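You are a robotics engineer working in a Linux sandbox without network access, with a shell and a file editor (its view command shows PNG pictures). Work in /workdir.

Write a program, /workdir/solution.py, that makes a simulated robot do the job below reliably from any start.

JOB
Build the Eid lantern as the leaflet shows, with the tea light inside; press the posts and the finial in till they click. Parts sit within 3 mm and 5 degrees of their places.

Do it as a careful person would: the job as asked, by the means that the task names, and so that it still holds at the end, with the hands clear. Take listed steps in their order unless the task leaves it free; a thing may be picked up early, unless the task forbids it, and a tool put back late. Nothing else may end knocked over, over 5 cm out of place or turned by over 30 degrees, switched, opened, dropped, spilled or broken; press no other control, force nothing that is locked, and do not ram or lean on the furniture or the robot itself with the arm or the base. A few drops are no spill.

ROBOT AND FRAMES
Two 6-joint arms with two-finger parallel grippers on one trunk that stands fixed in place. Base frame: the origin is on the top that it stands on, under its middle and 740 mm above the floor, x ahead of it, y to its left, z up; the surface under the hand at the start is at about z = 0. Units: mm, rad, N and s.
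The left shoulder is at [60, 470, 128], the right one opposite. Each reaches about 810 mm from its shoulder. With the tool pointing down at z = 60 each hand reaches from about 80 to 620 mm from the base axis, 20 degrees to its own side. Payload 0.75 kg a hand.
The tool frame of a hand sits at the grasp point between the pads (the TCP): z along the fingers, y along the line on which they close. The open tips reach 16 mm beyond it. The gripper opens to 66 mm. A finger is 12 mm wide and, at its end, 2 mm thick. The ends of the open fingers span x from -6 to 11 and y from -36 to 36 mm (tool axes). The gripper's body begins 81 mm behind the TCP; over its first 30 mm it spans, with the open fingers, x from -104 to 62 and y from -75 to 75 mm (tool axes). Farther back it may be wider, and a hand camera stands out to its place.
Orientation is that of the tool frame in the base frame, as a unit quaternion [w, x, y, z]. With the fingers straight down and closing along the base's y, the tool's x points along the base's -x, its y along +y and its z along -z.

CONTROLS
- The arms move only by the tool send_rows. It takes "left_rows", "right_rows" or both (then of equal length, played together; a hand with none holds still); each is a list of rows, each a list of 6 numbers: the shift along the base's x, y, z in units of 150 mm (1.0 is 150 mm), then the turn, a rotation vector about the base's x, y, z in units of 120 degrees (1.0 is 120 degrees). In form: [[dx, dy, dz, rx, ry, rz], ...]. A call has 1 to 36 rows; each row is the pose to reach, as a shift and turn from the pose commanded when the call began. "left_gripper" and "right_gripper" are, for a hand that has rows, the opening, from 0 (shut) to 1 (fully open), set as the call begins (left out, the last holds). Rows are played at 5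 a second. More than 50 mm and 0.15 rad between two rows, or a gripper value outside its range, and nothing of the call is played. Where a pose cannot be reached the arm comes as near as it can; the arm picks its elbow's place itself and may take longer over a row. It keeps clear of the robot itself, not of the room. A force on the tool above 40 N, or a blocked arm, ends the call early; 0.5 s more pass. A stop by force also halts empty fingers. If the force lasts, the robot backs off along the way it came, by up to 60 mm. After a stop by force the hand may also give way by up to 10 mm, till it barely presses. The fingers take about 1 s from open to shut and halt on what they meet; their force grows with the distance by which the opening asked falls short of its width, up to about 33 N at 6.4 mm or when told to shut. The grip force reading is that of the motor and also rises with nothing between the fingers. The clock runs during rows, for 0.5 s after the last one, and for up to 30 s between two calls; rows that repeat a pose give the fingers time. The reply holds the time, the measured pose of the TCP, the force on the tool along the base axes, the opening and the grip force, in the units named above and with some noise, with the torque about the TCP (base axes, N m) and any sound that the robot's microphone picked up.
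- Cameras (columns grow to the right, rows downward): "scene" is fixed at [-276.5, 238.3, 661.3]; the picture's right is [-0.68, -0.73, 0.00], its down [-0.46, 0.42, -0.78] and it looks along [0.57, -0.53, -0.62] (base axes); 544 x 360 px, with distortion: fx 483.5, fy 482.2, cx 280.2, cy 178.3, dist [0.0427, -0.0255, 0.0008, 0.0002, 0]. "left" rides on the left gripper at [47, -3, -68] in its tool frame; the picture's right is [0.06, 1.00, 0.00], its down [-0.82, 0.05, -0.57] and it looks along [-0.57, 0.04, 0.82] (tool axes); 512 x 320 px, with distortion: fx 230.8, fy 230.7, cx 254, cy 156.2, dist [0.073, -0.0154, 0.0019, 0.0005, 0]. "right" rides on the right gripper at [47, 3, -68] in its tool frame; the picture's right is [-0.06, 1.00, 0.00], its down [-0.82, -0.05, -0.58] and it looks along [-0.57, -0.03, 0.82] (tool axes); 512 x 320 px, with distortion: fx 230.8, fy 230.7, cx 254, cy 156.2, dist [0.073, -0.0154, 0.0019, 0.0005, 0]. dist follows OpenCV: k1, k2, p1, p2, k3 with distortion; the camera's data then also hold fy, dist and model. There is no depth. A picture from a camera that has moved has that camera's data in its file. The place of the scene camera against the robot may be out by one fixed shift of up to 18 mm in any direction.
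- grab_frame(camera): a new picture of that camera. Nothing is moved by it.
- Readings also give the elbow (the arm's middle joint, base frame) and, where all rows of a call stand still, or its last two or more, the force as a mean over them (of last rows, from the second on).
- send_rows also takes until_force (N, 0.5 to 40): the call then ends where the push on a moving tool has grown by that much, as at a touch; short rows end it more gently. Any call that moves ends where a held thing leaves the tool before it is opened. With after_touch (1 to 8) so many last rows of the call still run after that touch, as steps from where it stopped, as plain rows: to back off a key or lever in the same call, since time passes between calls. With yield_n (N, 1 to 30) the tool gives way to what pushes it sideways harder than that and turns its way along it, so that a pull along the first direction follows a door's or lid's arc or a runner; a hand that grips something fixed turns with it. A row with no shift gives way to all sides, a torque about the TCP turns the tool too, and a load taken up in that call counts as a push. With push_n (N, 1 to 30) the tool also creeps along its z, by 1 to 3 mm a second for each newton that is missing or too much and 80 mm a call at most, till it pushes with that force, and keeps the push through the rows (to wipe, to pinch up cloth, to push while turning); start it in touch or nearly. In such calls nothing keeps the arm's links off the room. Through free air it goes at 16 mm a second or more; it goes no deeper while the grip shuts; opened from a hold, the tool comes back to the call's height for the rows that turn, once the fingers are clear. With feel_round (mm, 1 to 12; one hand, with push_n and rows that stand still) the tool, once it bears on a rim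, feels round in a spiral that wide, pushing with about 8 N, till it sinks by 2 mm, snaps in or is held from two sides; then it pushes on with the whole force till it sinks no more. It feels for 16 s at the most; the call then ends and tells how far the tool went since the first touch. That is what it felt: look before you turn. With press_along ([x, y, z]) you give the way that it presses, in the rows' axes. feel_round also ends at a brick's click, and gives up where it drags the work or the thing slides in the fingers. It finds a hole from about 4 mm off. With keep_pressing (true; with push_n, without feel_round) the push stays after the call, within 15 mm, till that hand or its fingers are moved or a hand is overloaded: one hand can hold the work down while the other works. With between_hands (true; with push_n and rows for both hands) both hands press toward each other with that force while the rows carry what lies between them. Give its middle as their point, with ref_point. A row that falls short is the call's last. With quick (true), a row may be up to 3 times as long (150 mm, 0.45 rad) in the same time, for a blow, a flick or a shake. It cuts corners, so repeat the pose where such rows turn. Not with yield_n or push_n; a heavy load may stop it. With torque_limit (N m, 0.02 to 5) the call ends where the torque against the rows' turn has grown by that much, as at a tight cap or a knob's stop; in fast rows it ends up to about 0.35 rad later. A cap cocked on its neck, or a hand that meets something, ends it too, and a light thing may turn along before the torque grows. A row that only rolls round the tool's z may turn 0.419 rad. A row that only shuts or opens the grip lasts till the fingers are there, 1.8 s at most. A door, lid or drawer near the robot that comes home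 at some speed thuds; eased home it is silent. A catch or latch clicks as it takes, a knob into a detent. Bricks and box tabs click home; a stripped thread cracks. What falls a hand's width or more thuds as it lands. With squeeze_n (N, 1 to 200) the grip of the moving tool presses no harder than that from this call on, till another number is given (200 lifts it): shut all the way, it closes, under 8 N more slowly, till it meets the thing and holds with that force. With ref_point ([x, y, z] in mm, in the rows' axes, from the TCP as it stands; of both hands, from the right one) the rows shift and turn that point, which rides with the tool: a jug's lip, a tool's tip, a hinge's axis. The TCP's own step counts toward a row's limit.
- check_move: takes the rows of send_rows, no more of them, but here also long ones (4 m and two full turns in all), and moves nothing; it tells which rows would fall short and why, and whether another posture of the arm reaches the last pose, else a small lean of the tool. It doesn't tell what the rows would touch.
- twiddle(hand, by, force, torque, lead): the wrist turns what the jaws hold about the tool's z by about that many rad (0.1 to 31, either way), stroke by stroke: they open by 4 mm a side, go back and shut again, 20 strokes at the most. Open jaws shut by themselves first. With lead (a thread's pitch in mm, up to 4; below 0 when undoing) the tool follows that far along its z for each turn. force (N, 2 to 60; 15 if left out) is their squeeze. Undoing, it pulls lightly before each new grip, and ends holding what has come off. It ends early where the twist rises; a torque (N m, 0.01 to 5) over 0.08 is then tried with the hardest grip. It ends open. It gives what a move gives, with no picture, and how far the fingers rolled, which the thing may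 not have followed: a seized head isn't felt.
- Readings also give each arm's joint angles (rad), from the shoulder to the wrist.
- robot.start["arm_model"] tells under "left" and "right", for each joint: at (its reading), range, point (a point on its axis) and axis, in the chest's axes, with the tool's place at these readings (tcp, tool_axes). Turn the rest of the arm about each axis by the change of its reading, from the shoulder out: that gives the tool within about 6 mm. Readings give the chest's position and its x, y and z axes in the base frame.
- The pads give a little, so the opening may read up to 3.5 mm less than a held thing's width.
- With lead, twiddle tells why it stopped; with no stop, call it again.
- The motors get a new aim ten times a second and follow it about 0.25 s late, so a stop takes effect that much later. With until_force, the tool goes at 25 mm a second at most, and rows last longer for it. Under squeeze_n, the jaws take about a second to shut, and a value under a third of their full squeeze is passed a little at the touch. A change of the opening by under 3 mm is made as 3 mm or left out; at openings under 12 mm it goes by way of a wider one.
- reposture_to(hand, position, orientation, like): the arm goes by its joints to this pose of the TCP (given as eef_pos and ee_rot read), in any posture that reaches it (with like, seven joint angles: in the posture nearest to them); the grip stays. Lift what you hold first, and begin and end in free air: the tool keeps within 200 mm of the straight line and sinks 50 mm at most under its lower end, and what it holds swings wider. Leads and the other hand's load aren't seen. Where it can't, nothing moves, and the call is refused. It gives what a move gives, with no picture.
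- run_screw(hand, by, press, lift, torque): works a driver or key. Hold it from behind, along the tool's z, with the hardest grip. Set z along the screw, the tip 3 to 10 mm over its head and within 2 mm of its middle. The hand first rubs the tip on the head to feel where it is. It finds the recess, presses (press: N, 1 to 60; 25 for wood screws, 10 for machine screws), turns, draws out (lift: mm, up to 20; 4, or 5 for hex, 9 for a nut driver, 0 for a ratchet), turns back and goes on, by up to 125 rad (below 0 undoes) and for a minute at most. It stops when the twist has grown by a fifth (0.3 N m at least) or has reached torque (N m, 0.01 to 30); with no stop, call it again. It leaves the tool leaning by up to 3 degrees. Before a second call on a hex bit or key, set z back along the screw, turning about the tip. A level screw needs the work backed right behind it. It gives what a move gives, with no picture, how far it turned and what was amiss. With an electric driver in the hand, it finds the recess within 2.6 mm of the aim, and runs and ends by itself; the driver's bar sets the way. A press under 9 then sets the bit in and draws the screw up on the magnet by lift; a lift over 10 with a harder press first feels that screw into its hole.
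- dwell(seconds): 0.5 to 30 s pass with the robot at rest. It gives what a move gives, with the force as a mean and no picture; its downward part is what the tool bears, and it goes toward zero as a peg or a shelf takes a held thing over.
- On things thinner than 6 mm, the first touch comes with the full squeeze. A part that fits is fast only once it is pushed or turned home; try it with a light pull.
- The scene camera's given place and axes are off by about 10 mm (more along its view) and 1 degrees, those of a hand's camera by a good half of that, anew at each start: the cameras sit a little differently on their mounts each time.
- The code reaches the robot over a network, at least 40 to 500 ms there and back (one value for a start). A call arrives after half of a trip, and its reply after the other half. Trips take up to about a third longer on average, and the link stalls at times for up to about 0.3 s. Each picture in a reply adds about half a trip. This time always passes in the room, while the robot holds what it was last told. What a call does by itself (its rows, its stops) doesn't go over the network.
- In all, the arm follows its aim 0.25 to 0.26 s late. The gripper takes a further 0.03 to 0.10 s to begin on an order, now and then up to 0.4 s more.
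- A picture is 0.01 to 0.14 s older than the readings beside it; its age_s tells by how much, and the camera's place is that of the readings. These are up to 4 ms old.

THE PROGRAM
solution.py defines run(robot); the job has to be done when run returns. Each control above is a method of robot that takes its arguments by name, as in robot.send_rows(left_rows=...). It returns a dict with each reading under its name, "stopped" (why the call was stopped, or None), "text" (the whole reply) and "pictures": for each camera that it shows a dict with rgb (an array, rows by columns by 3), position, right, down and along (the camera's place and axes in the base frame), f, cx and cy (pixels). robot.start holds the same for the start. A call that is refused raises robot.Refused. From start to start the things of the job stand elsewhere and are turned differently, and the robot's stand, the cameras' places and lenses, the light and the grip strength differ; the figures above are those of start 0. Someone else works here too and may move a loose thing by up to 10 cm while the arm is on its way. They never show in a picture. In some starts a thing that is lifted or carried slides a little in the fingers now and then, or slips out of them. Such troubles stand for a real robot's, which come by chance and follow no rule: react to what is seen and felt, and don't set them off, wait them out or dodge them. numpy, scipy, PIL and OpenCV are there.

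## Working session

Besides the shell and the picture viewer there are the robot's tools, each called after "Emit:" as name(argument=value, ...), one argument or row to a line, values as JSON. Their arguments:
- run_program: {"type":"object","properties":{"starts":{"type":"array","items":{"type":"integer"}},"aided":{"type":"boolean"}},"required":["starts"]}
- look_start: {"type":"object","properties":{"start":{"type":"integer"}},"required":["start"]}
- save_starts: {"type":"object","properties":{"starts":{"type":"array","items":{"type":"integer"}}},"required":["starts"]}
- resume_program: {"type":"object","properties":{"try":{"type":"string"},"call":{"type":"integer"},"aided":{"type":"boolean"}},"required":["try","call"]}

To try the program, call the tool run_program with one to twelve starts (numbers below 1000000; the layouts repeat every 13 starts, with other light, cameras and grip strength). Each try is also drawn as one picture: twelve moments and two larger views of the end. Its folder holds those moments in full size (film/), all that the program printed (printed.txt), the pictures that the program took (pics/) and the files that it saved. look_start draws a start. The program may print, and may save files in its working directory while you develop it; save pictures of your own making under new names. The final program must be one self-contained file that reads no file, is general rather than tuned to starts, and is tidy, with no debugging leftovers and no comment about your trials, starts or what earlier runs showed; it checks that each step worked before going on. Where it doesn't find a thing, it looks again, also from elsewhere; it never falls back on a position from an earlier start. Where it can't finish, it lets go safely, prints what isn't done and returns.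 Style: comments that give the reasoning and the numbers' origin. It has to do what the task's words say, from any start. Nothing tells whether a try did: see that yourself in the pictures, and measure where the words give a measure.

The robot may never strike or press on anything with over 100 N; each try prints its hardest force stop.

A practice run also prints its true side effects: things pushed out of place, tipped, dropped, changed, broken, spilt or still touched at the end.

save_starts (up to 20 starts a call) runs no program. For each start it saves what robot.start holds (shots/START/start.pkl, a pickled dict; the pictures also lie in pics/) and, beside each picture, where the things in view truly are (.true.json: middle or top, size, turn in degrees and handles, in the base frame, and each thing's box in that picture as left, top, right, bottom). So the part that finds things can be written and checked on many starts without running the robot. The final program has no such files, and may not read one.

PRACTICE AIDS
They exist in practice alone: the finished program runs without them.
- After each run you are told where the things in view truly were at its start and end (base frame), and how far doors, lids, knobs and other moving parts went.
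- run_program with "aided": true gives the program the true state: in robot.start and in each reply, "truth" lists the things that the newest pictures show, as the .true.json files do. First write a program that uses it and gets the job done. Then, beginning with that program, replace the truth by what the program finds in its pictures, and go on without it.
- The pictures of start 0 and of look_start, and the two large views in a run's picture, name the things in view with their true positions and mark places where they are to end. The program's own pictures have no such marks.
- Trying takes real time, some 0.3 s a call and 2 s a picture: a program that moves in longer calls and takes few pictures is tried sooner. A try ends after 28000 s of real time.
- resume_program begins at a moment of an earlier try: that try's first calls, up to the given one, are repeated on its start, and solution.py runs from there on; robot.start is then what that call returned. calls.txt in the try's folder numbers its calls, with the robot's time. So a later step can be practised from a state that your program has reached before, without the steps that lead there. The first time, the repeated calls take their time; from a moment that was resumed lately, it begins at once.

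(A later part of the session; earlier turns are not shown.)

Emit:
run_program(
  starts=[10001,10002,10003,10004,10005,10006,10007,10008,10009,10010,10011,10012],
)

```text
start 10001: the program ran to its end; ended at 593 s after 413 calls; force stops 0; side effects: none; picture: runs/095_start10001/film.png
truly, at the start (base frame, mm): lantern base middle [281.0, -191.0, 11.0], turned 177.0 degrees; green lantern panel middle [462.0, -46.0, 57.0], turned -96.0 degrees; purple lantern panel middle [428.0, -43.0, 57.0], turned -96.0 degrees; purple lantern panel middle [360.0, -36.0, 57.0], turned -96.0 degrees; green lantern panel middle [394.0, -40.0, 57.0], turned -96.0 degrees; battery tea light middle [349.0, -537.0, 18.0], turned -109.0 degrees; lantern roof middle [376.0, -325.0, 39.0], turned -88.0 degrees; lantern post middle [258.0, 2.0, 65.0], turned -96.0 degrees; lantern post middle [252.0, -54.0, 65.0], turned -96.0 degrees; lantern post middle [312.0, -4.0, 65.0], turned -96.0 degrees; lantern post middle [307.0, -59.0, 65.0], turned -96.0 degrees; crescent finial middle [203.0, -482.0, 9.0], turned 40.0 degrees; lantern parts rack middle [349.0, -35.0, 11.0], turned -96.0 degrees; green t-shirt middle [304.0, 208.0, 23.0], its own corners (two of the hem, then the upper outer ends) [[215.0, 188.0, 2.0], [285.0, 129.0, 15.0], [359.0, 120.0, 11.0], [269.0, 309.0, 1.0]], the middle of its top edge [411.0, 175.0, 14.0], 24% lying open; lantern parts board middle [325.0, -405.0, 10.0], turned -90.0 degrees; lantern leaflet middle [612.0, -211.0, 133.0], turned -92.0 degrees
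truly, at the end (base frame, mm): lantern base middle [270.0, -202.0, 11.0], turned -180.0 degrees; green lantern panel middle [313.0, -203.0, 67.0], turned -89.0 degrees; purple lantern panel middle [271.0, -244.0, 67.0], turned -180.0 degrees; purple lantern panel middle [271.0, -160.0, 67.0], turned -180.0 degrees; green lantern panel middle [228.0, -203.0, 67.0], turned -89.0 degrees; lantern roof middle [269.0, -203.0, 142.0], turned -90.0 degrees; lantern post middle [229.0, -245.0, 62.0], turned -90.0 degrees; lantern post middle [228.0, -161.0, 62.0], turned -90.0 degrees; lantern post middle [313.0, -244.0, 62.0], turned -89.0 degrees; lantern post middle [312.0, -160.0, 62.0], turned -90.0 degrees; crescent finial middle [269.0, -202.0, 186.0], turned -90.0 degrees; green t-shirt middle [304.0, 208.0, 23.0], its own corners (two of the hem, then the upper outer ends) [[215.0, 188.0, 2.0], [285.0, 129.0, 15.0], [359.0, 120.0, 11.0], [269.0, 309.0, 1.0]], the middle of its top edge [411.0, 175.0, 14.0], 24% lying open; lantern leaflet middle [612.0, -211.0, 133.0], turned -92.0 degrees; lantern parts rack middle [348.0, -37.0, 11.0], turned -95.0 degrees; lantern parts board middle [325.0, -405.0, 10.0], turned -90.0 degrees
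The lantern is built.

start 10002: the program ran to its end; ended at 582 s after 518 calls; force stops 0; side effects: none; picture: runs/095_start10002/film.png
truly, at the start (base frame, mm): lantern base middle [274.0, -146.0, 11.0], turned 178.0 degrees; green lantern panel middle [318.0, 32.0, 57.0], turned -89.0 degrees; purple lantern panel middle [284.0, 31.0, 57.0], turned -89.0 degrees; purple lantern panel middle [216.0, 31.0, 57.0], turned -89.0 degrees; green lantern panel middle [250.0, 31.0, 57.0], turned -89.0 degrees; battery tea light middle [409.0, -83.0, 18.0], turned -82.0 degrees; lantern roof middle [350.0, -438.0, 37.0], turned -121.0 degrees; lantern post middle [110.0, 57.0, 65.0], turned -89.0 degrees; lantern post middle [111.0, 1.0, 65.0], turned -89.0 degrees; lantern post middle [165.0, 58.0, 65.0], turned -89.0 degrees; lantern post middle [166.0, 2.0, 65.0], turned -89.0 degrees; crescent finial middle [94.0, -329.0, 9.0], turned 139.0 degrees; lantern parts board middle [272.0, -367.0, 10.0], turned -68.0 degrees; green t-shirt middle [254.0, 258.0, 23.0], its own corners (two of the hem, then the upper outer ends) [[165.0, 238.0, 2.0], [235.0, 179.0, 15.0], [309.0, 170.0, 11.0], [219.0, 359.0, 1.0]], the middle of its top edge [361.0, 225.0, 14.0], 24% lying open; lantern leaflet middle [560.0, -200.0, 133.0], turned -92.0 degrees
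truly, at the end (base frame, mm): lantern base middle [271.0, -152.0, 11.0], turned 177.0 degrees; purple lantern panel middle [273.0, -110.0, 67.0], turned 177.0 degrees; green lantern panel middle [229.0, -149.0, 67.0], turned -93.0 degrees; lantern roof middle [271.0, -152.0, 142.0], turned -3.0 degrees; lantern post middle [227.0, -191.0, 62.0], turned -93.0 degrees; lantern post middle [231.0, -108.0, 62.0], turned -93.0 degrees; lantern post middle [315.0, -112.0, 62.0], turned -93.0 degrees; crescent finial middle [271.0, -153.0, 186.0], turned 87.0 degrees; green t-shirt middle [254.0, 258.0, 23.0], its own corners (two of the hem, then the upper outer ends) [[165.0, 238.0, 2.0], [235.0, 179.0, 15.0], [309.0, 170.0, 11.0], [219.0, 359.0, 1.0]], the middle of its top edge [361.0, 225.0, 14.0], 24% lying open; lantern parts rack middle [205.0, 30.0, 11.0], turned -89.0 degrees; lantern parts board middle [273.0, -367.0, 10.0], turned -68.0 degrees
The lantern is built.

start 10003: the program ran to its end; ended at 584 s after 398 calls; force stops 0; side effects: none; picture: runs/095_start10003/film.png
truly, at the start (base frame, mm): lantern base middle [338.0, -187.0, 11.0], turned -96.0 degrees; green lantern panel middle [402.0, 19.0, 57.0], turned -95.0 degrees; purple lantern panel middle [368.0, 22.0, 57.0], turned -95.0 degrees; purple lantern panel middle [300.0, 28.0, 57.0], turned -95.0 degrees; green lantern panel middle [334.0, 25.0, 57.0], turned -95.0 degrees; battery tea light middle [145.0, -158.0, 18.0], turned 165.0 degrees; lantern roof middle [319.0, -487.0, 37.0], turned -119.0 degrees; lantern post middle [198.0, 65.0, 65.0], turned -95.0 degrees; lantern post middle [193.0, 10.0, 65.0], turned -95.0 degrees; lantern post middle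 [252.0, 60.0, 65.0], turned -95.0 degrees; lantern post middle [247.0, 5.0, 65.0], turned -95.0 degrees; crescent finial middle [353.0, -373.0, 17.0], turned -174.0 degrees; lantern parts rack middle [290.0, 29.0, 11.0], turned -95.0 degrees; lantern parts board middle [280.0, -383.0, 10.0], turned -113.0 degrees; green t-shirt middle [304.0, 258.0, 23.0], its own corners (two of the hem, then the upper outer ends) [[215.0, 238.0, 2.0], [285.0, 179.0, 15.0], [359.0, 170.0, 11.0], [269.0, 359.0, 1.0]], the middle of its top edge [411.0, 225.0, 14.0], 24% lying open; lantern leaflet middle [587.0, -236.0, 133.0], turned -90.0 degrees
truly, at the end (base frame, mm): lantern base middle [333.0, -191.0, 11.0], turned -96.0 degrees; green lantern panel middle [374.0, -196.0, 67.0], turned -96.0 degrees; purple lantern panel middle [328.0, -232.0, 67.0], turned 174.0 degrees; purple lantern panel middle [338.0, -149.0, 67.0], turned 174.0 degrees; green lantern panel middle [291.0, -186.0, 67.0], turned -96.0 degrees; lantern roof middle [333.0, -190.0, 142.0], turned -6.0 degrees; lantern post middle [286.0, -228.0, 62.0], turned -96.0 degrees; lantern post middle [295.0, -144.0, 62.0], turned -97.0 degrees; lantern post middle [370.0, -237.0, 62.0], turned 174.0 degrees; lantern post middle [379.0, -154.0, 62.0], turned -96.0 degrees; crescent finial middle [333.0, -190.0, 186.0], turned -97.0 degrees; green t-shirt middle [304.0, 258.0, 23.0], its own corners (two of the hem, then the upper outer ends) [[215.0, 238.0, 2.0], [285.0, 179.0, 15.0], [359.0, 170.0, 11.0], [269.0, 359.0, 1.0]], the middle of its top edge [411.0, 225.0, 14.0], 24% lying open; lantern parts rack middle [289.0, 29.0, 11.0], turned -96.0 degrees; lantern parts board middle [281.0, -382.0, 10.0],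 turned -113.0 degrees; lantern leaflet middle [587.0, -236.0, 133.0], turned -90.0 degrees
The lantern is built.

start 10004: the program ran to its end; ended at 567 s after 426 calls; force stops 0; side effects: none; picture: runs/095_start10004/film.png
truly, at the start (base frame, mm): lantern base middle [372.0, -252.0, 11.0], turned 140.0 degrees; green lantern panel middle [381.0, -18.0, 57.0], turned -94.0 degrees; purple lantern panel middle [347.0, -16.0, 57.0], turned -94.0 degrees; purple lantern panel middle [279.0, -11.0, 57.0], turned -94.0 degrees; green lantern panel middle [313.0, -13.0, 57.0], turned -94.0 degrees; battery tea light middle [126.0, -339.0, 18.0], turned 2.0 degrees; lantern roof middle [384.0, -474.0, 39.0], turned 73.0 degrees; lantern post middle [175.0, 24.0, 65.0], turned -94.0 degrees; lantern post middle [172.0, -32.0, 65.0], turned -94.0 degrees; lantern post middle [230.0, 20.0, 65.0], turned -94.0 degrees; lantern post middle [226.0, -36.0, 65.0], turned -94.0 degrees; crescent finial middle [233.0, -281.0, 9.0], turned -175.0 degrees; lantern parts board middle [313.0, -444.0, 10.0], turned -92.0 degrees; lantern leaflet middle [584.0, -268.0, 133.0], turned -91.0 degrees; green t-shirt middle [304.0, 208.0, 23.0], its own corners (two of the hem, then the upper outer ends) [[215.0, 188.0, 2.0], [285.0, 129.0, 15.0], [359.0, 120.0, 11.0], [269.0, 309.0, 1.0]], the middle of its top edge [411.0, 175.0, 14.0], 24% lying open
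truly, at the end (base frame, mm): lantern base middle [367.0, -255.0, 11.0], turned 140.0 degrees; purple lantern panel middle [394.0, -223.0, 67.0], turned 140.0 degrees; green lantern panel middle [334.0, -229.0, 67.0], turned -130.0 degrees; lantern roof middle [366.0, -255.0, 142.0], turned 141.0 degrees; lantern post middle [308.0, -261.0, 62.0], turned -130.0 degrees; lantern post middle [361.0, -196.0, 62.0], turned -130.0 degrees; lantern post middle [426.0, -250.0, 62.0], turned -129.0 degrees; crescent finial middle [366.0, -255.0, 186.0], turned -130.0 degrees; green t-shirt middle [304.0, 208.0, 23.0], its own corners (two of the hem, then the upper outer ends) [[215.0, 188.0, 2.0], [285.0, 129.0, 15.0], [359.0, 120.0, 11.0], [269.0, 309.0, 1.0]], the middle of its top edge [411.0, 175.0, 14.0], 24% lying open; lantern parts rack middle [268.0, -11.0, 11.0], turned -93.0 degrees; lantern leaflet middle [584.0, -268.0, 133.0], turned -91.0 degrees; lantern parts board middle [313.0, -444.0, 10.0], turned -92.0 degrees
The lantern is built.

start 10005: the program ran to its end; ended at 581 s after 404 calls; force stops 0; side effects: none; picture: runs/095_start10005/film.png
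truly, at the start (base frame, mm): lantern base middle [281.0, -224.0, 11.0], turned -102.0 degrees; green lantern panel middle [381.0, -54.0, 57.0], turned -106.0 degrees; purple lantern panel middle [348.0, -45.0, 57.0], turned -106.0 degrees; purple lantern panel middle [283.0, -26.0, 57.0], turned -106.0 degrees; green lantern panel middle [316.0, -35.0, 57.0], turned -106.0 degrees; battery tea light middle [397.0, -202.0, 18.0], turned -54.0 degrees; lantern roof middle [386.0, -456.0, 37.0], turned 0.0 degrees; lantern post middle [190.0, 31.0, 65.0], turned -106.0 degrees; lantern post middle [174.0, -23.0, 65.0], turned -106.0 degrees; lantern post middle [242.0, 16.0, 65.0], turned -106.0 degrees; lantern post middle [226.0, -38.0, 65.0], turned -106.0 degrees; crescent finial middle [459.0, -275.0, 9.0], turned 101.0 degrees; lantern parts board middle [295.0, -395.0, 10.0], turned -96.0 degrees; green t-shirt middle [304.0, 208.0, 23.0], its own corners (two of the hem, then the upper outer ends) [[215.0, 188.0, 2.0], [285.0, 129.0, 15.0], [359.0, 120.0, 11.0], [269.0, 309.0, 1.0]], the middle of its top edge [411.0, 175.0, 14.0], 24% lying open; lantern leaflet middle [605.0, -221.0, 133.0], turned -90.0 degrees
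truly, at the end (base frame, mm): lantern base middle [274.0, -230.0, 11.0], turned -101.0 degrees; purple lantern panel middle [283.0, -189.0, 67.0], turned 169.0 degrees; green lantern panel middle [234.0, -222.0, 67.0], turned -101.0 degrees; lantern roof middle [273.0, -231.0, 142.0], turned 79.0 degrees; lantern post middle [225.0, -263.0, 62.0], turned -101.0 degrees; lantern post middle [241.0, -181.0, 62.0], turned -101.0 degrees; lantern post middle [324.0, -197.0, 62.0], turned -101.0 degrees; crescent finial middle [273.0, -230.0, 186.0], turned -101.0 degrees; green t-shirt middle [304.0, 208.0, 23.0], its own corners (two of the hem, then the upper outer ends) [[215.0, 188.0, 2.0], [285.0, 129.0, 15.0], [359.0, 120.0, 11.0], [269.0, 309.0, 1.0]], the middle of its top edge [411.0, 175.0, 14.0], 24% lying open; lantern parts rack middle [272.0, -23.0, 11.0], turned -106.0 degrees; lantern parts board middle [295.0, -395.0, 10.0], turned -96.0 degrees
The lantern is built.

start 10006: the program ran to its end; ended at 868 s after 541 calls; force stops 0; side effects: none; picture: runs/095_start10006/film.png
truly, at the start (base frame, mm): lantern base middle [367.0, -228.0, 11.0], turned 6.0 degrees; green lantern panel middle [350.0, -14.0, 57.0], turned -79.0 degrees; purple lantern panel middle [317.0, -20.0, 57.0], turned -79.0 degrees; purple lantern panel middle [250.0, -34.0, 57.0], turned -79.0 degrees; green lantern panel middle [283.0, -27.0, 57.0], turned -79.0 degrees; battery tea light middle [239.0, -374.0, 26.0], turned 86.0 degrees; lantern roof middle [388.0, -434.0, 39.0], turned 162.0 degrees; lantern post middle [141.0, -27.0, 65.0], turned -79.0 degrees; lantern post middle [152.0, -82.0, 65.0], turned -79.0 degrees; lantern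 post middle [195.0, -16.0, 65.0], turned -79.0 degrees; lantern post middle [206.0, -71.0, 65.0], turned -79.0 degrees; crescent finial middle [271.0, -523.0, 9.0], turned 141.0 degrees; lantern parts board middle [280.0, -409.0, 10.0], turned -90.0 degrees; green t-shirt middle [304.0, 208.0, 23.0], its own corners (two of the hem, then the upper outer ends) [[215.0, 188.0, 2.0], [285.0, 129.0, 15.0], [359.0, 120.0, 11.0], [269.0, 309.0, 1.0]], the middle of its top edge [411.0, 175.0, 14.0], 24% lying open; lantern parts rack middle [240.0, -36.0, 11.0], turned -79.0 degrees
truly, at the end (base frame, mm): lantern base middle [355.0, -234.0, 11.0], turned 1.0 degrees; green lantern panel middle [354.0, -192.0, 67.0], turned -179.0 degrees; purple lantern panel middle [312.0, -235.0, 67.0], turned -89.0 degrees; lantern roof middle [355.0, -234.0, 142.0], turned -179.0 degrees; lantern post middle [313.0, -277.0, 62.0], turned -179.0 degrees; lantern post middle [312.0, -193.0, 62.0], turned 180.0 degrees; lantern post middle [396.0, -192.0, 62.0], turned -180.0 degrees; crescent finial middle [355.0, -234.0, 186.0], turned -180.0 degrees; green t-shirt middle [304.0, 208.0, 23.0], its own corners (two of the hem, then the upper outer ends) [[215.0, 188.0, 2.0], [285.0, 129.0, 15.0], [359.0, 120.0, 11.0], [269.0, 309.0, 1.0]], the middle of its top edge [411.0, 175.0, 14.0], 24% lying open; lantern parts rack middle [239.0, -36.0, 11.0], turned -79.0 degrees; lantern leaflet middle [619.0, -220.0, 133.0], turned -90.0 degrees; lantern parts board middle [282.0, -407.0, 10.0], turned -90.0 degrees
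The lantern is built.

start 10007: the program ran to its end; ended at 531 s after 382 calls; force stops 0; side effects: none; picture: runs/095_start10007/film.png
truly, at the start (base frame, mm): lantern base middle [386.0, -207.0, 11.0], turned 75.0 degrees; green lantern panel middle [336.0, 7.0, 57.0], turned -86.0 degrees; purple lantern panel middle [302.0, 5.0, 57.0], turned -86.0 degrees; purple lantern panel middle [234.0, -1.0, 57.0], turned -86.0 degrees; green lantern panel middle [268.0, 2.0, 57.0], turned -86.0 degrees; battery tea light middle [245.0, -347.0, 26.0], turned -134.0 degrees; lantern roof middle [190.0, -162.0, 31.0], turned 107.0 degrees; lantern post middle [126.0, 19.0, 65.0], turned -86.0 degrees; lantern post middle [131.0, -37.0, 65.0], turned -86.0 degrees; lantern post middle [181.0, 23.0, 65.0], turned -86.0 degrees; lantern post middle [186.0, -33.0, 65.0], turned -86.0 degrees; crescent finial middle [424.0, -365.0, 9.0], turned -32.0 degrees; lantern parts rack middle [223.0, -2.0, 11.0], turned -86.0 degrees; green t-shirt middle [254.0, 258.0, 23.0], its own corners (two of the hem, then the upper outer ends) [[165.0, 238.0, 2.0], [235.0, 179.0, 15.0], [309.0, 170.0, 11.0], [219.0, 359.0, 1.0]], the middle of its top edge [361.0, 225.0, 14.0], 24% lying open; lantern parts board middle [285.0, -377.0, 10.0], turned -88.0 degrees; lantern leaflet middle [571.0, -110.0, 133.0], turned -90.0 degrees
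truly, at the end (base frame, mm): lantern base middle [378.0, -211.0, 11.0], turned 77.0 degrees; green lantern panel middle [419.0, -221.0, 67.0], turned -103.0 degrees; purple lantern panel middle [368.0, -251.0, 67.0], turned 167.0 degrees; purple lantern panel middle [388.0, -170.0, 67.0], turned 167.0 degrees; green lantern panel middle [338.0, -201.0, 67.0], turned -103.0 degrees; lantern roof middle [378.0, -211.0, 142.0], turned 77.0 degrees; lantern post middle [327.0, -242.0, 62.0], turned -104.0 degrees; lantern post middle [347.0, -160.0, 62.0], turned -103.0 degrees; lantern post middle [429.0, -180.0, 62.0], turned -103.0 degrees; crescent finial middle [378.0, -211.0, 186.0], turned 76.0 degrees; green t-shirt middle [254.0, 258.0, 23.0], its own corners (two of the hem, then the upper outer ends) [[165.0, 238.0, 2.0], [235.0, 179.0, 15.0], [309.0, 170.0, 11.0], [219.0, 359.0, 1.0]], the middle of its top edge [361.0, 225.0, 14.0], 24% lying open; lantern parts rack middle [224.0, -1.0, 11.0], turned -86.0 degrees; lantern leaflet middle [571.0, -110.0, 133.0], turned -90.0 degrees; lantern parts board middle [285.0, -377.0, 10.0], turned -88.0 degrees
The lantern is built.

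start 10008: the program ran to its end; ended at 617 s after 406 calls; force stops 0; side effects: none; picture: runs/095_start10008/film.png
truly, at the start (base frame, mm): lantern base middle [402.0, -250.0, 11.0], turned -7.0 degrees; green lantern panel middle [415.0, -57.0, 57.0], turned -91.0 degrees; purple lantern panel middle [382.0, -57.0, 57.0], turned -91.0 degrees; purple lantern panel middle [314.0, -56.0, 57.0], turned -91.0 degrees; green lantern panel middle [348.0, -57.0, 57.0], turned -91.0 degrees; battery tea light middle [409.0, -365.0, 26.0], turned -110.0 degrees; lantern roof middle [167.0, -213.0, 31.0], turned -14.0 degrees; lantern post middle [208.0, -27.0, 65.0], turned -91.0 degrees; lantern post middle [207.0, -83.0, 65.0], turned -91.0 degrees; lantern post middle [263.0, -27.0, 65.0], turned -91.0 degrees; lantern post middle [262.0, -83.0, 65.0], turned -91.0 degrees; crescent finial middle [373.0, -458.0, 17.0], turned 154.0 degrees; lantern parts board middle [308.0, -423.0, 10.0], turned -94.0 degrees; green t-shirt middle [304.0, 208.0, 23.0], its own corners (two of the hem, then the upper outer ends) [[215.0, 188.0, 2.0], [285.0, 129.0, 15.0], [359.0, 120.0, 11.0], [269.0, 309.0, 1.0]], the middle of its top edge [411.0, 175.0, 14.0], 24% lying open; lantern leaflet middle [604.0, -239.0, 133.0], turned -90.0 degrees; lantern parts rack middle [303.0, -56.0, 11.0], turned -91.0 degrees
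truly, at the end (base frame, mm): lantern base middle [394.0, -254.0, 11.0], turned -7.0 degrees; green lantern panel middle [400.0, -212.0, 67.0], turned 173.0 degrees; purple lantern panel middle [352.0, -248.0, 67.0], turned -97.0 degrees; lantern roof middle [394.0, -255.0, 142.0], turned -97.0 degrees; lantern post middle [347.0, -290.0, 62.0], turned 173.0 degrees; lantern post middle [357.0, -207.0, 62.0], turned -98.0 degrees; lantern post middle [441.0, -217.0, 62.0], turned 173.0 degrees; crescent finial middle [393.0, -255.0, 186.0], turned -8.0 degrees; green t-shirt middle [304.0, 208.0, 23.0], its own corners (two of the hem, then the upper outer ends) [[215.0, 188.0, 2.0], [285.0, 129.0, 15.0], [359.0, 120.0, 11.0], [269.0, 309.0, 1.0]], the middle of its top edge [411.0, 175.0, 14.0], 24% lying open; lantern leaflet middle [604.0, -239.0, 133.0], turned -90.0 degrees; lantern parts rack middle [303.0, -56.0, 11.0], turned -91.0 degrees; lantern parts board middle [309.0, -423.0, 10.0], turned -94.0 degrees
The lantern is built.

start 10009: the program ran to its end; ended at 612 s after 409 calls; force stops 0; side effects: none; picture: runs/095_start10009/film.png
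truly, at the start (base frame, mm): lantern base middle [285.0, -191.0, 11.0], turned 174.0 degrees; green lantern panel middle [417.0, -26.0, 57.0], turned -101.0 degrees; purple lantern panel middle [384.0, -19.0, 57.0], turned -101.0 degrees; purple lantern panel middle [317.0, -6.0, 57.0], turned -101.0 degrees; green lantern panel middle [350.0, -12.0, 57.0], turned -101.0 degrees; battery tea light middle [93.0, -231.0, 18.0], turned -60.0 degrees; lantern roof middle [327.0, -416.0, 39.0], turned -116.0 degrees; lantern post middle [219.0, 42.0, 65.0], turned -101.0 degrees; lantern post middle [208.0, -13.0, 65.0], turned -101.0 degrees; lantern post middle [273.0, 32.0, 65.0], turned -101.0 degrees; lantern post middle [262.0, -23.0, 65.0], turned -101.0 degrees; crescent finial middle [392.0, -230.0, 9.0], turned 143.0 degrees; green t-shirt middle [254.0, 258.0, 23.0], its own corners (two of the hem, then the upper outer ends) [[165.0, 238.0, 2.0], [235.0, 179.0, 15.0], [309.0, 170.0, 11.0], [219.0, 359.0, 1.0]], the middle of its top edge [361.0, 225.0, 14.0], 24% lying open; lantern parts board middle [311.0, -390.0, 10.0], turned -88.0 degrees; lantern leaflet middle [569.0, -170.0, 133.0], turned -90.0 degrees
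truly, at the end (base frame, mm): lantern base middle [282.0, -196.0, 11.0], turned 175.0 degrees; purple lantern panel middle [285.0, -154.0, 67.0], turned 175.0 degrees; green lantern panel middle [240.0, -192.0, 67.0], turned -95.0 degrees; lantern roof middle [282.0, -196.0, 142.0], turned -5.0 degrees; lantern post middle [236.0, -234.0, 62.0], turned -95.0 degrees; lantern post middle [244.0, -151.0, 62.0], turned -97.0 degrees; lantern post middle [327.0, -158.0, 62.0], turned -95.0 degrees; crescent finial middle [282.0, -196.0, 186.0], turned -95.0 degrees; green t-shirt middle [254.0, 258.0, 23.0], its own corners (two of the hem, then the upper outer ends) [[165.0, 238.0, 2.0], [235.0, 179.0, 15.0], [309.0, 170.0, 11.0], [219.0, 359.0, 1.0]], the middle of its top edge [361.0, 225.0, 14.0], 24% lying open; lantern parts rack middle [306.0, -4.0, 11.0], turned -101.0 degrees; lantern parts board middle [311.0, -390.0, 10.0], turned -88.0 degrees; lantern leaflet middle [569.0, -170.0, 133.0], turned -90.0 degrees
The lantern is built.

start 10010: the program ran to its end; ended at 570 s after 427 calls; force stops 0; side effects: none; picture: runs/095_start10010/film.png
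truly, at the start (base frame, mm): lantern base middle [360.0, -145.0, 11.0], turned -20.0 degrees; green lantern panel middle [330.0, 8.0, 57.0], turned -94.0 degrees; purple lantern panel middle [296.0, 11.0, 57.0], turned -94.0 degrees; purple lantern panel middle [228.0, 16.0, 57.0], turned -94.0 degrees; green lantern panel middle [262.0, 14.0, 57.0], turned -94.0 degrees; battery tea light middle [132.0, -168.0, 18.0], turned -154.0 degrees; lantern roof middle [304.0, -445.0, 37.0], turned -145.0 degrees; lantern post middle [125.0, 53.0, 65.0], turned -94.0 degrees; lantern post middle [121.0, -3.0, 65.0], turned -94.0 degrees; lantern post middle [180.0, 48.0, 65.0], turned -94.0 degrees; lantern post middle [176.0, -8.0, 65.0], turned -94.0 degrees; crescent finial middle [378.0, -266.0, 9.0], turned 87.0 degrees; lantern parts rack middle [218.0, 17.0, 11.0], turned -94.0 degrees; lantern parts board middle [282.0, -347.0, 10.0], turned -95.0 degrees; green t-shirt middle [254.0, 258.0, 23.0], its own corners (two of the hem, then the upper outer ends) [[165.0, 238.0, 2.0], [235.0, 179.0, 15.0], [309.0, 170.0, 11.0], [219.0, 359.0, 1.0]], the middle of its top edge [361.0, 225.0, 14.0], 24% lying open; lantern leaflet middle [569.0, -170.0, 133.0], turned -90.0 degrees
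truly, at the end (base frame, mm): lantern base middle [354.0, -148.0, 11.0], turned -21.0 degrees; green lantern panel middle [393.0, -163.0, 67.0], turned -112.0 degrees; purple lantern panel middle [338.0, -187.0, 67.0], turned 158.0 degrees; green lantern panel middle [315.0, -133.0, 67.0], turned -111.0 degrees; lantern roof middle [353.0, -149.0, 142.0], turned -111.0 degrees; lantern post middle [299.0, -172.0, 62.0], turned -111.0 degrees; lantern post middle [330.0, -94.0, 62.0], turned -113.0 degrees; crescent finial middle [353.0, -150.0, 186.0], turned 68.0 degrees; green t-shirt middle [254.0, 258.0, 23.0], its own corners (two of the hem, then the upper outer ends) [[165.0, 238.0, 2.0], [235.0, 179.0, 15.0], [309.0, 170.0, 11.0], [219.0, 359.0, 1.0]], the middle of its top edge [361.0, 225.0, 14.0], 24% lying open; lantern parts rack middle [219.0, 18.0, 11.0], turned -95.0 degrees; lantern leaflet middle [569.0, -170.0, 133.0], turned -90.0 degrees; lantern parts board middle [284.0, -344.0, 10.0], turned -94.0 degrees
The lantern is built.

start 10011: the program ran to its end; ended at 709 s after 393 calls; force stops 0; side effects: none; picture: runs/095_start10011/film.png
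truly, at the start (base frame, mm): lantern base middle [344.0, -171.0, 11.0], turned -43.0 degrees; green lantern panel middle [431.0, 12.0, 57.0], turned -86.0 degrees; purple lantern panel middle [397.0, 10.0, 57.0], turned -86.0 degrees; purple lantern panel middle [329.0, 6.0, 57.0], turned -86.0 degrees; green lantern panel middle [363.0, 8.0, 57.0], turned -86.0 degrees; battery tea light middle [475.0, -136.0, 18.0], turned -58.0 degrees; lantern roof middle [409.0, -403.0, 37.0], turned -1.0 degrees; lantern post middle [222.0, 27.0, 65.0], turned -86.0 degrees; lantern post middle [225.0, -29.0, 65.0], turned -86.0 degrees; lantern post middle [277.0, 30.0, 65.0], turned -86.0 degrees; lantern post middle [280.0, -26.0, 65.0], turned -86.0 degrees; crescent finial middle [302.0, -470.0, 17.0], turned 158.0 degrees; lantern parts board middle [289.0, -454.0, 10.0], turned -88.0 degrees; green t-shirt middle [304.0, 208.0, 23.0], its own corners (two of the hem, then the upper outer ends) [[215.0, 188.0, 2.0], [285.0, 129.0, 15.0], [359.0, 120.0, 11.0], [269.0, 309.0, 1.0]], the middle of its top edge [411.0, 175.0, 14.0], 24% lying open; lantern leaflet middle [618.0, -235.0, 133.0], turned -90.0 degrees
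truly, at the end (base frame, mm): lantern base middle [339.0, -176.0, 11.0], turned -43.0 degrees; purple lantern panel middle [368.0, -145.0, 67.0], turned 137.0 degrees; green lantern panel middle [309.0, -147.0, 67.0], turned -134.0 degrees; lantern roof middle [338.0, -176.0, 142.0], turned 47.0 degrees; lantern post middle [279.0, -178.0, 62.0], turned -134.0 degrees; lantern post middle [337.0, -117.0, 62.0], turned -134.0 degrees; lantern post middle [341.0, -235.0, 62.0], turned -133.0 degrees; lantern post middle [398.0, -174.0, 62.0], turned -133.0 degrees; crescent finial middle [338.0, -176.0, 186.0], turned -133.0 degrees; green t-shirt middle [304.0, 208.0, 23.0], its own corners (two of the hem, then the upper outer ends) [[215.0, 188.0, 2.0], [285.0, 129.0, 15.0], [359.0, 120.0, 11.0], [269.0, 309.0, 1.0]], the middle of its top edge [411.0, 175.0, 14.0], 24% lying open; lantern leaflet middle [618.0, -235.0, 133.0], turned -90.0 degrees; lantern parts board middle [289.0, -455.0, 10.0], turned -88.0 degrees; lantern parts rack middle [319.0, 5.0, 11.0], turned -86.0 degrees
The lantern is built.

start 10012: the program ran to its end; ended at 557 s after 396 calls; force stops 0; side effects: none; picture: runs/095_start10012/film.png
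truly, at the start (base frame, mm): lantern base middle [330.0, -213.0, 11.0], turned 171.0 degrees; green lantern panel middle [420.0, 38.0, 57.0], turned -67.0 degrees; purple lantern panel middle [389.0, 25.0, 57.0], turned -67.0 degrees; purple lantern panel middle [326.0, -2.0, 57.0], turned -67.0 degrees; green lantern panel middle [357.0, 11.0, 57.0], turned -67.0 degrees; battery tea light middle [229.0, -354.0, 26.0], turned -151.0 degrees; lantern roof middle [423.0, -448.0, 39.0], turned 1.0 degrees; lantern post middle [218.0, -18.0, 65.0], turned -67.0 degrees; lantern post middle [240.0, -69.0, 65.0], turned -67.0 degrees; lantern post middle [269.0, 4.0, 65.0], turned -67.0 degrees; lantern post middle [291.0, -48.0, 65.0], turned -67.0 degrees; crescent finial middle [151.0, -272.0, 9.0], turned 148.0 degrees; lantern parts board middle [322.0, -439.0, 10.0], turned -98.0 degrees; lantern leaflet middle [619.0, -220.0, 133.0], turned -90.0 degrees; green t-shirt middle [304.0, 208.0, 23.0], its own corners (two of the hem, then the upper outer ends) [[215.0, 188.0, 2.0], [285.0, 129.0, 15.0], [359.0, 120.0, 11.0], [269.0, 309.0, 1.0]], the middle of its top edge [411.0, 175.0, 14.0], 24% lying open
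truly, at the end (base frame, mm): lantern base middle [325.0, -218.0, 11.0], turned 171.0 degrees; purple lantern panel middle [331.0, -176.0, 67.0], turned 171.0 degrees; green lantern panel middle [283.0, -212.0, 67.0], turned -99.0 degrees; lantern roof middle [325.0, -219.0, 142.0], turned 81.0 degrees; lantern post middle [277.0, -253.0, 62.0], turned -9.0 degrees; lantern post middle [290.0, -170.0, 62.0], turned -9.0 degrees; lantern post middle [373.0, -183.0, 62.0], turned -8.0 degrees; crescent finial middle [325.0, -219.0, 186.0], turned 81.0 degrees; green t-shirt middle [304.0, 208.0, 23.0], its own corners (two of the hem, then the upper outer ends) [[215.0, 188.0, 2.0], [285.0, 129.0, 15.0], [359.0, 120.0, 11.0], [269.0, 309.0, 1.0]], the middle of its top edge [411.0, 175.0, 14.0], 24% lying open; lantern parts rack middle [313.0, -8.0, 11.0], turned -67.0 degrees; lantern parts board middle [322.0, -439.0, 10.0], turned -98.0 degrees
The lantern is built.
```

```bash
cd /workdir && for s in 10001 10002 10003 10004 10005 10006 10007 10008 10009 10010 10011 10012; do d=runs/095_start$s; echo "$s looks $(grep -c grab_frame $d/calls.txt) calls $(wc -l < $d/calls.txt) thud $(grep -ci thud $d/calls.txt) click $(grep -ci click $d/calls.txt)"; done; ls runs/095_start10001 runs/095_start10001/film; head -20 runs/095_start10001/calls.txt; cat /tmp/contact.py
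```

```text
10001 looks 76 calls 413 thud 0 click 0
10002 looks 81 calls 518 thud 0 click 0
10003 looks 75 calls 398 thud 0 click 0
10004 looks 78 calls 426 thud 0 click 0
10005 looks 78 calls 404 thud 0 click 0
10006 looks 94 calls 541 thud 0 click 0
10007 looks 71 calls 382 thud 0 click 0
10008 looks 78 calls 406 thud 0 click 0
10009 looks 75 calls 409 thud 0 click 0
10010 looks 75 calls 427 thud 0 click 0
10011 looks 75 calls 393 thud 0 click 0
10012 looks 75 calls 396 thud 0 click 0
runs/095_start10001:
calls.txt
film
film.png
pics
printed.txt
solution.py

runs/095_start10001/film:
00_0s.png
01_35s.png
02_59s.png
03_93s.png
04_118s.png
05_152s.png
06_189s.png
07_242s.png
08_308s.png
09_406s.png
10_500s.png
11_593s.png
1 3.8 s send_rows
2 5.6 s send_rows
3 6.5 s reposture_to
4 6.5 s grab_frame
5 9.0 s send_rows
6 9.0 s grab_frame
7 10.9 s send_rows
8 10.9 s grab_frame
9 12.8 s send_rows
10 12.8 s grab_frame
11 15.7 s send_rows
12 15.8 s grab_frame
13 27.6 s check_move
14 27.8 s check_move
15 28.2 s check_move
16 28.3 s check_move
17 28.6 s check_move
18 28.8 s check_move
19 29.0 s check_move
20 29.1 s check_move
import sys,glob
from PIL import Image, ImageDraw
def contact(run,out,lo=0,hi=999,cols=9,s=0.42):
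    P=sorted(glob.glob(f'/workdir/runs/{run}/pics/*_right.png'))[1:]
    T=[l.split()[1] for l in open(f'/workdir/runs/{run}/calls.txt') if 'grab_frame' in l]
    items=[(k,p) for k,p in enumerate(P) if lo<=k<=hi]
    w,h=int(512*s),int(320*s)
    S=Image.new('RGB',(w*cols,h*((len(items)+cols-1)//cols)))
    for n,(k,p) in enumerate(items):
        im=Image.open(p).convert('RGB').resize((w,h),Image.LANCZOS)
        ImageDraw.Draw(im).text((2,2),f'{k} {T[k]}s',fill=(255,0,0))
        S.paste(im,((n%cols)*w,(n//cols)*h))
    S.save(out)
if __name__=='__main__':
    a=sys.argv
    contact(a[1],a[2],*[int(x) for x in a[3:6]],*[float(x) for x in a[6:]])
```

View /workdir/runs/095_start10006/film.png

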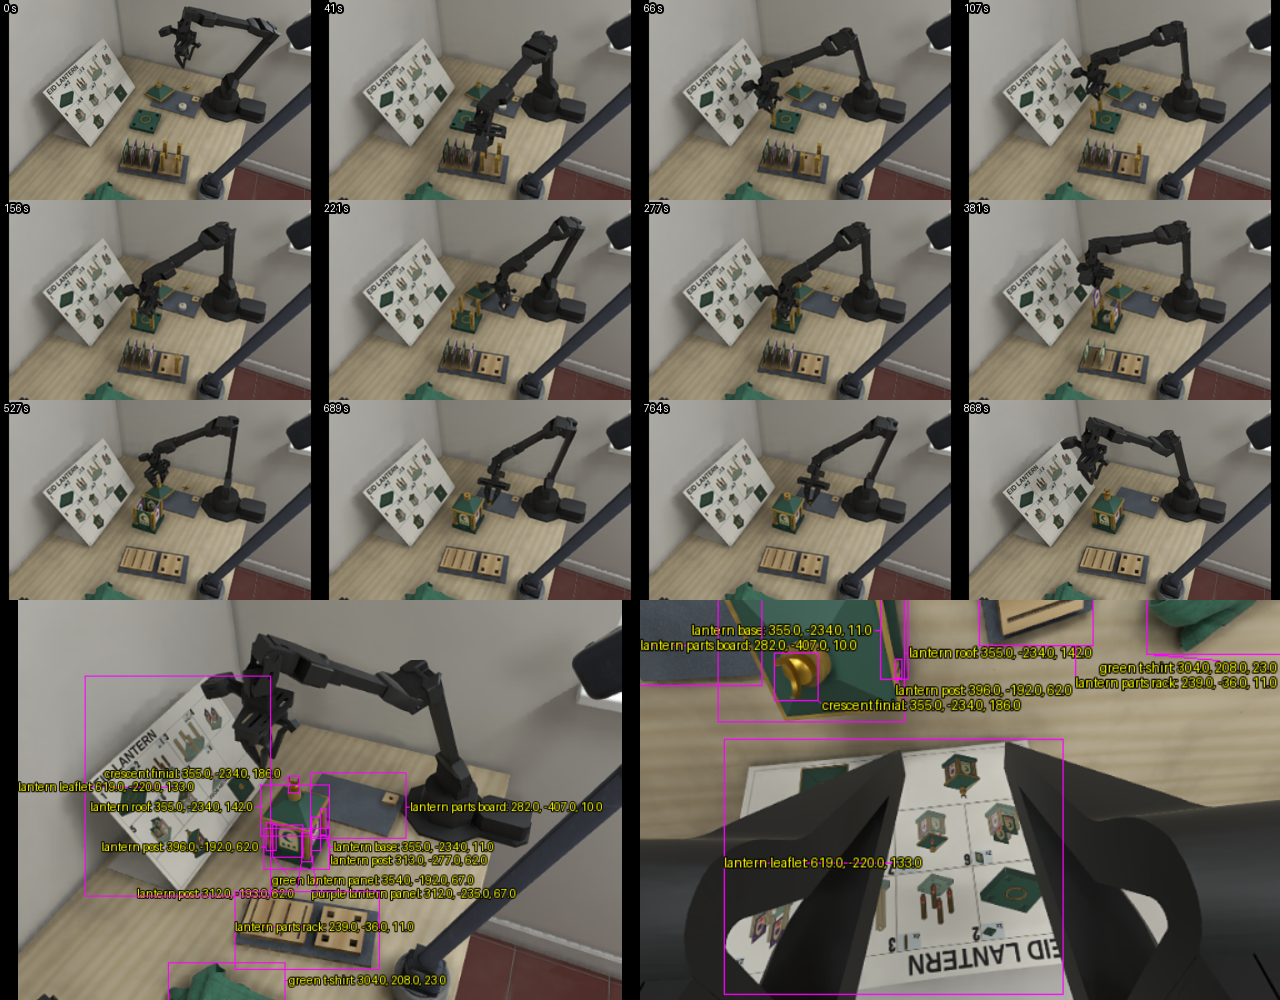

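```bash
cd /workdir && python3 /tmp/contact.py 095_start10006 /tmp/c1.png 0 110 10 0.36 && python3 /tmp/contact.py 095_start10002 /tmp/c2.png 0 110 10 0.36 && sed -n '380,541p' runs/095_start10006/calls.txt | grep -v check_move | tr '\n' ';'
```

```text
380 624.2 s send_rows;381 625.6 s send_rows;382 627.6 s send_rows;383 629.7 s send_rows;384 630.0 s grab_frame;386 641.0 s send_rows;387 642.4 s send_rows;388 644.4 s send_rows;389 645.5 s reposture_to;390 645.8 s grab_frame;391 654.2 s send_rows;392 654.5 s grab_frame;393 655.2 s grab_frame;394 660.5 s send_rows;395 663.6 s send_rows;396 663.9 s grab_frame;397 673.5 s send_rows;398 673.9 s grab_frame;399 675.5 s send_rows;400 675.9 s grab_frame;401 677.3 s send_rows;402 678.6 s send_rows;403 679.8 s send_rows;404 681.2 s send_rows;405 683.3 s send_rows;406 685.5 s send_rows;407 685.8 s grab_frame;482 772.5 s send_rows;483 772.9 s grab_frame;484 775.0 s send_rows;485 776.2 s send_rows;486 777.4 s send_rows;487 778.7 s send_rows;488 780.1 s send_rows;489 781.7 s send_rows;490 783.8 s send_rows;493 788.2 s send_rows;494 788.5 s grab_frame;495 790.8 s send_rows;496 791.2 s grab_frame;497 792.6 s send_rows;498 793.9 s send_rows;499 795.1 s send_rows;500 796.5 s send_rows;501 798.7 s send_rows;502 800.8 s send_rows;503 801.1 s grab_frame;505 810.2 s send_rows;506 810.5 s grab_frame;507 812.7 s send_rows;508 813.0 s grab_frame;509 815.1 s send_rows;510 816.3 s send_rows;511 817.6 s send_rows;512 818.8 s send_rows;513 820.0 s send_rows;514 821.2 s send_rows;515 822.5 s send_rows;516 823.7 s send_rows;517 825.3 s send_rows;518 825.6 s grab_frame;519 827.8 s send_rows;520 829.8 s send_rows;521 831.9 s send_rows;522 835.5 s send_rows;523 835.8 s grab_frame;524 840.2 s send_rows;525 840.5 s grab_frame;526 843.1 s send_rows;527 843.4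 s grab_frame;528 845.4 s send_rows;529 845.7 s grab_frame;530 847.2 s send_rows;531 848.4 s send_rows;532 849.6 s send_rows;533 850.9 s send_rows;534 853.1 s send_rows;535 854.7 s send_rows;536 857.8 s send_rows;537 860.0 s send_rows;538 862.0 s send_rows;539 864.3 s send_rows;540 864.6 s grab_frame;541 867.4 s send_rows;
```

View /tmp/c1.png

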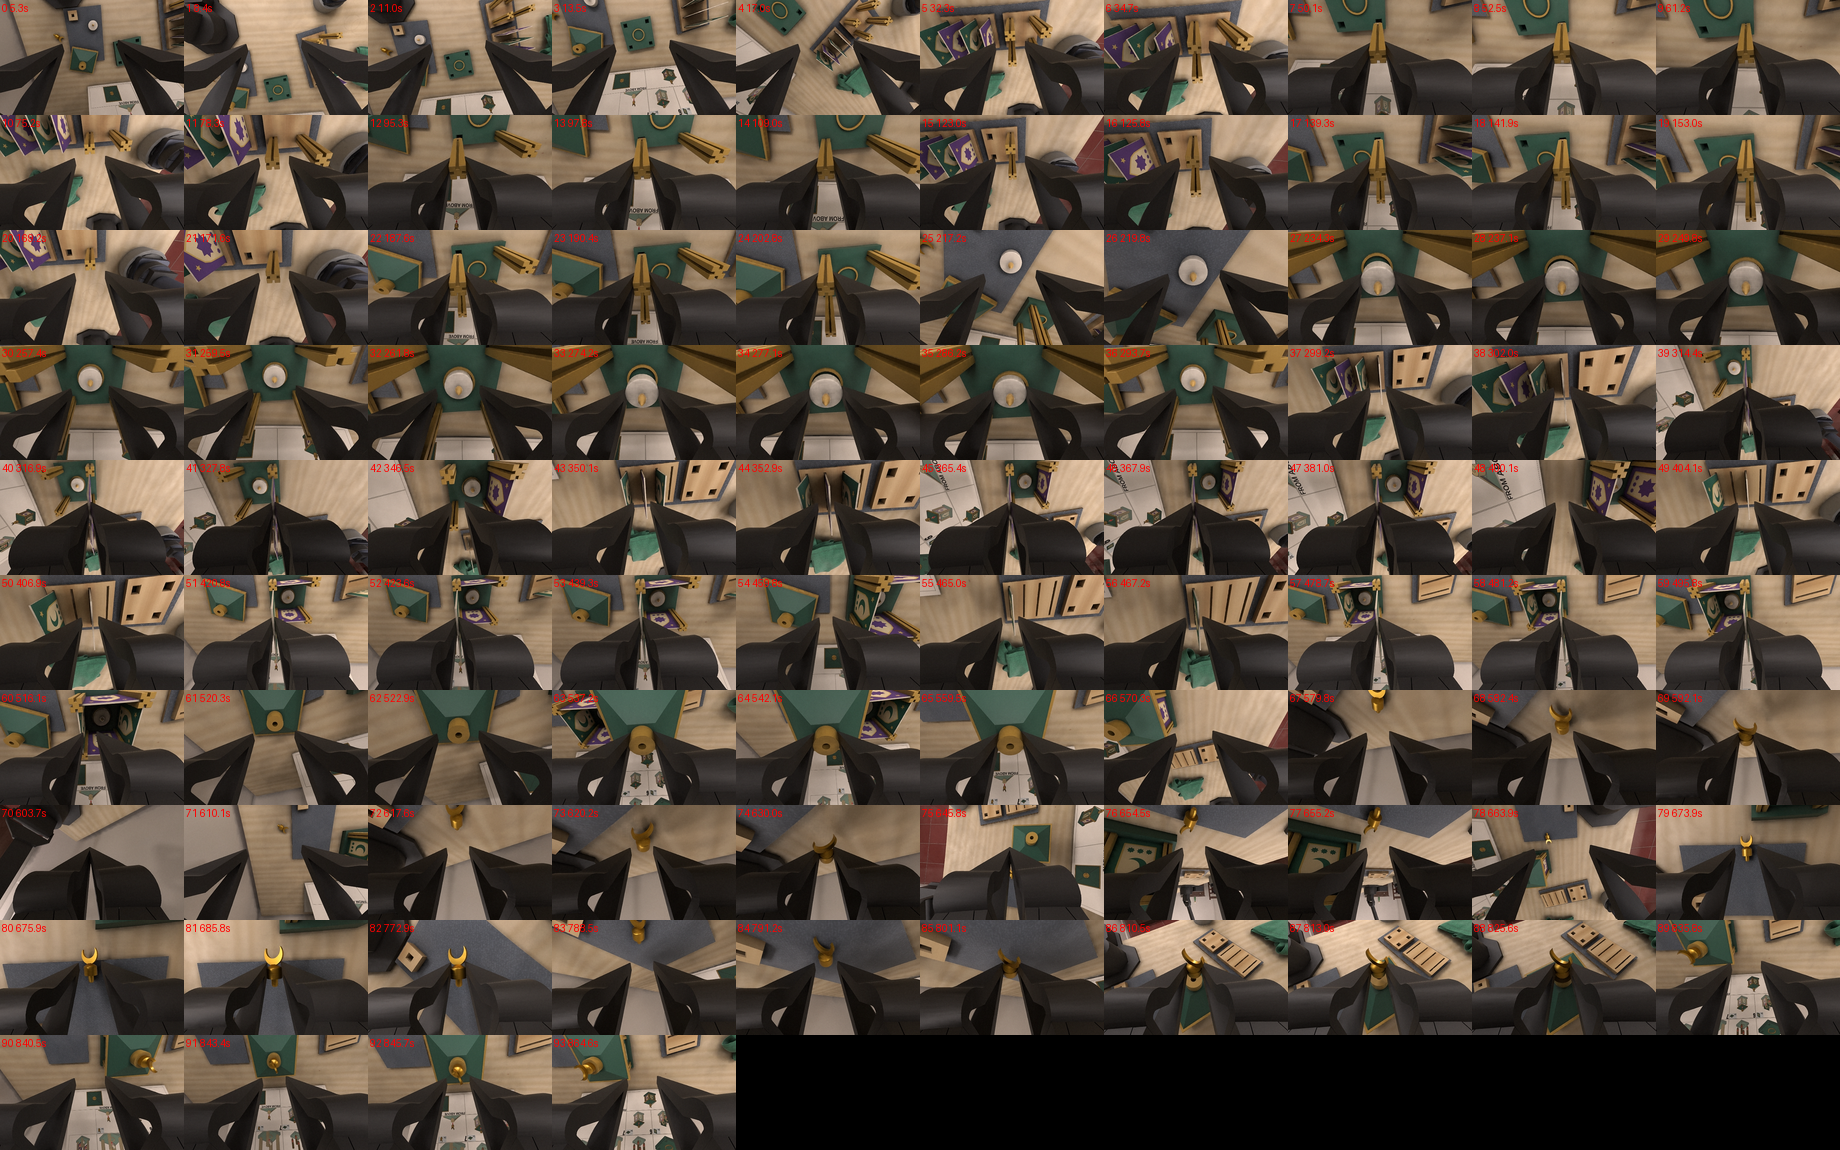

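```bash
cd /workdir && python3 /tmp/contact.py 095_start10006 /tmp/c1.png 67 86 5 0.7; grep -n "def \|^class " src/g_job.py
```

```text
5:class Grip:
10:    def __init__(self, width, opening, poses, flats=False, views=((0, 45), (0, 85))):
14:class Seat:
18:    def __init__(self, on, T, turns, rim):
22:def pinch(point, heading, lean=0.0):
27:def post_poses(T):
31:def fallen_post_poses(places, angles, roll=0):
40:def panel_poses(T):
49:def tea_light_poses(T, headings=ALL_ROUND, leans=(0,), height=RING_HEIGHT):
55:def tipped_light_poses(T, heading=None):
63:def roof_poses(T):
67:def finial_poses(T, leans=(32,), ways=(np.pi,), rolls=(0, 14, -14)):
76:def lying_crescent_poses(T, skews):
83:def crescent_poses(T, yaw):
110:def squared(T, flats):
124:class Handling(Bench):
135:    def see(self, *things):
149:    def reconsider(self, picture, part, poses, play, least_count=0.6):
163:    def follow_slide(self, picture):
175:    def follow_slip(self, picture):
183:    def jostled(self, thing):
190:    def over(self, seat, height, a=0.0):
193:    def way_to(self, part, grip, T, seat=None, ignore=(), coming=(), room=4):
198:        def suits(k):
209:    def first_with_room(self, part, grips, rooms):
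215:    def take(self, part, grip, seat=None, ignore=()):
230:            def above(height):
261:    def pick(self, part, grip, seat=None, ignore=()):
274:    def let_go(self, T, on, opening, play):
284:    def lay(self, T):
294:    def set_down(self):
302:    def put_back(self):
311:    def on_board(self, spot, margin):
316:    def free_spot(self, rest, grip, ignore=(), coming=()):
336:            def roomy(k):
346:    def hover(self, seat, a, looks):
367:    def enter(self, seat, opening, goal, newtons, looks=((0, 22), (0, 9)), ignore=()):
401:    def click(self, seat):
415:    def way_to_shove(self, part):
423:        def room(p):
439:            def suits(k):
448:    def shove(self, part):
467:    def visit(self, part, grip):
483:    def seated(self, part):
489:    def sits(self, part, grip):
494:    def recover(self, part, grip):
520:class Job(Handling):
521:    def __init__(self, robot):
525:    def plan(self):
541:    def crescent_grip(self):
545:    def free(self, part):
563:    def stand_up(self, post):
572:    def turn_up(self, light):
590:    def set_post(self, post):
602:    def set_tea_light(self, light):
619:    def set_panel(self, panel):
634:    def set_roof(self, roof):
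643:    def set_finial(self, finial):
658:    def do(self, step, part, grip):
681:    def make_room(self):
687:    def assemble(self):
695:    def withdraw(self):
707:def run(robot):
```

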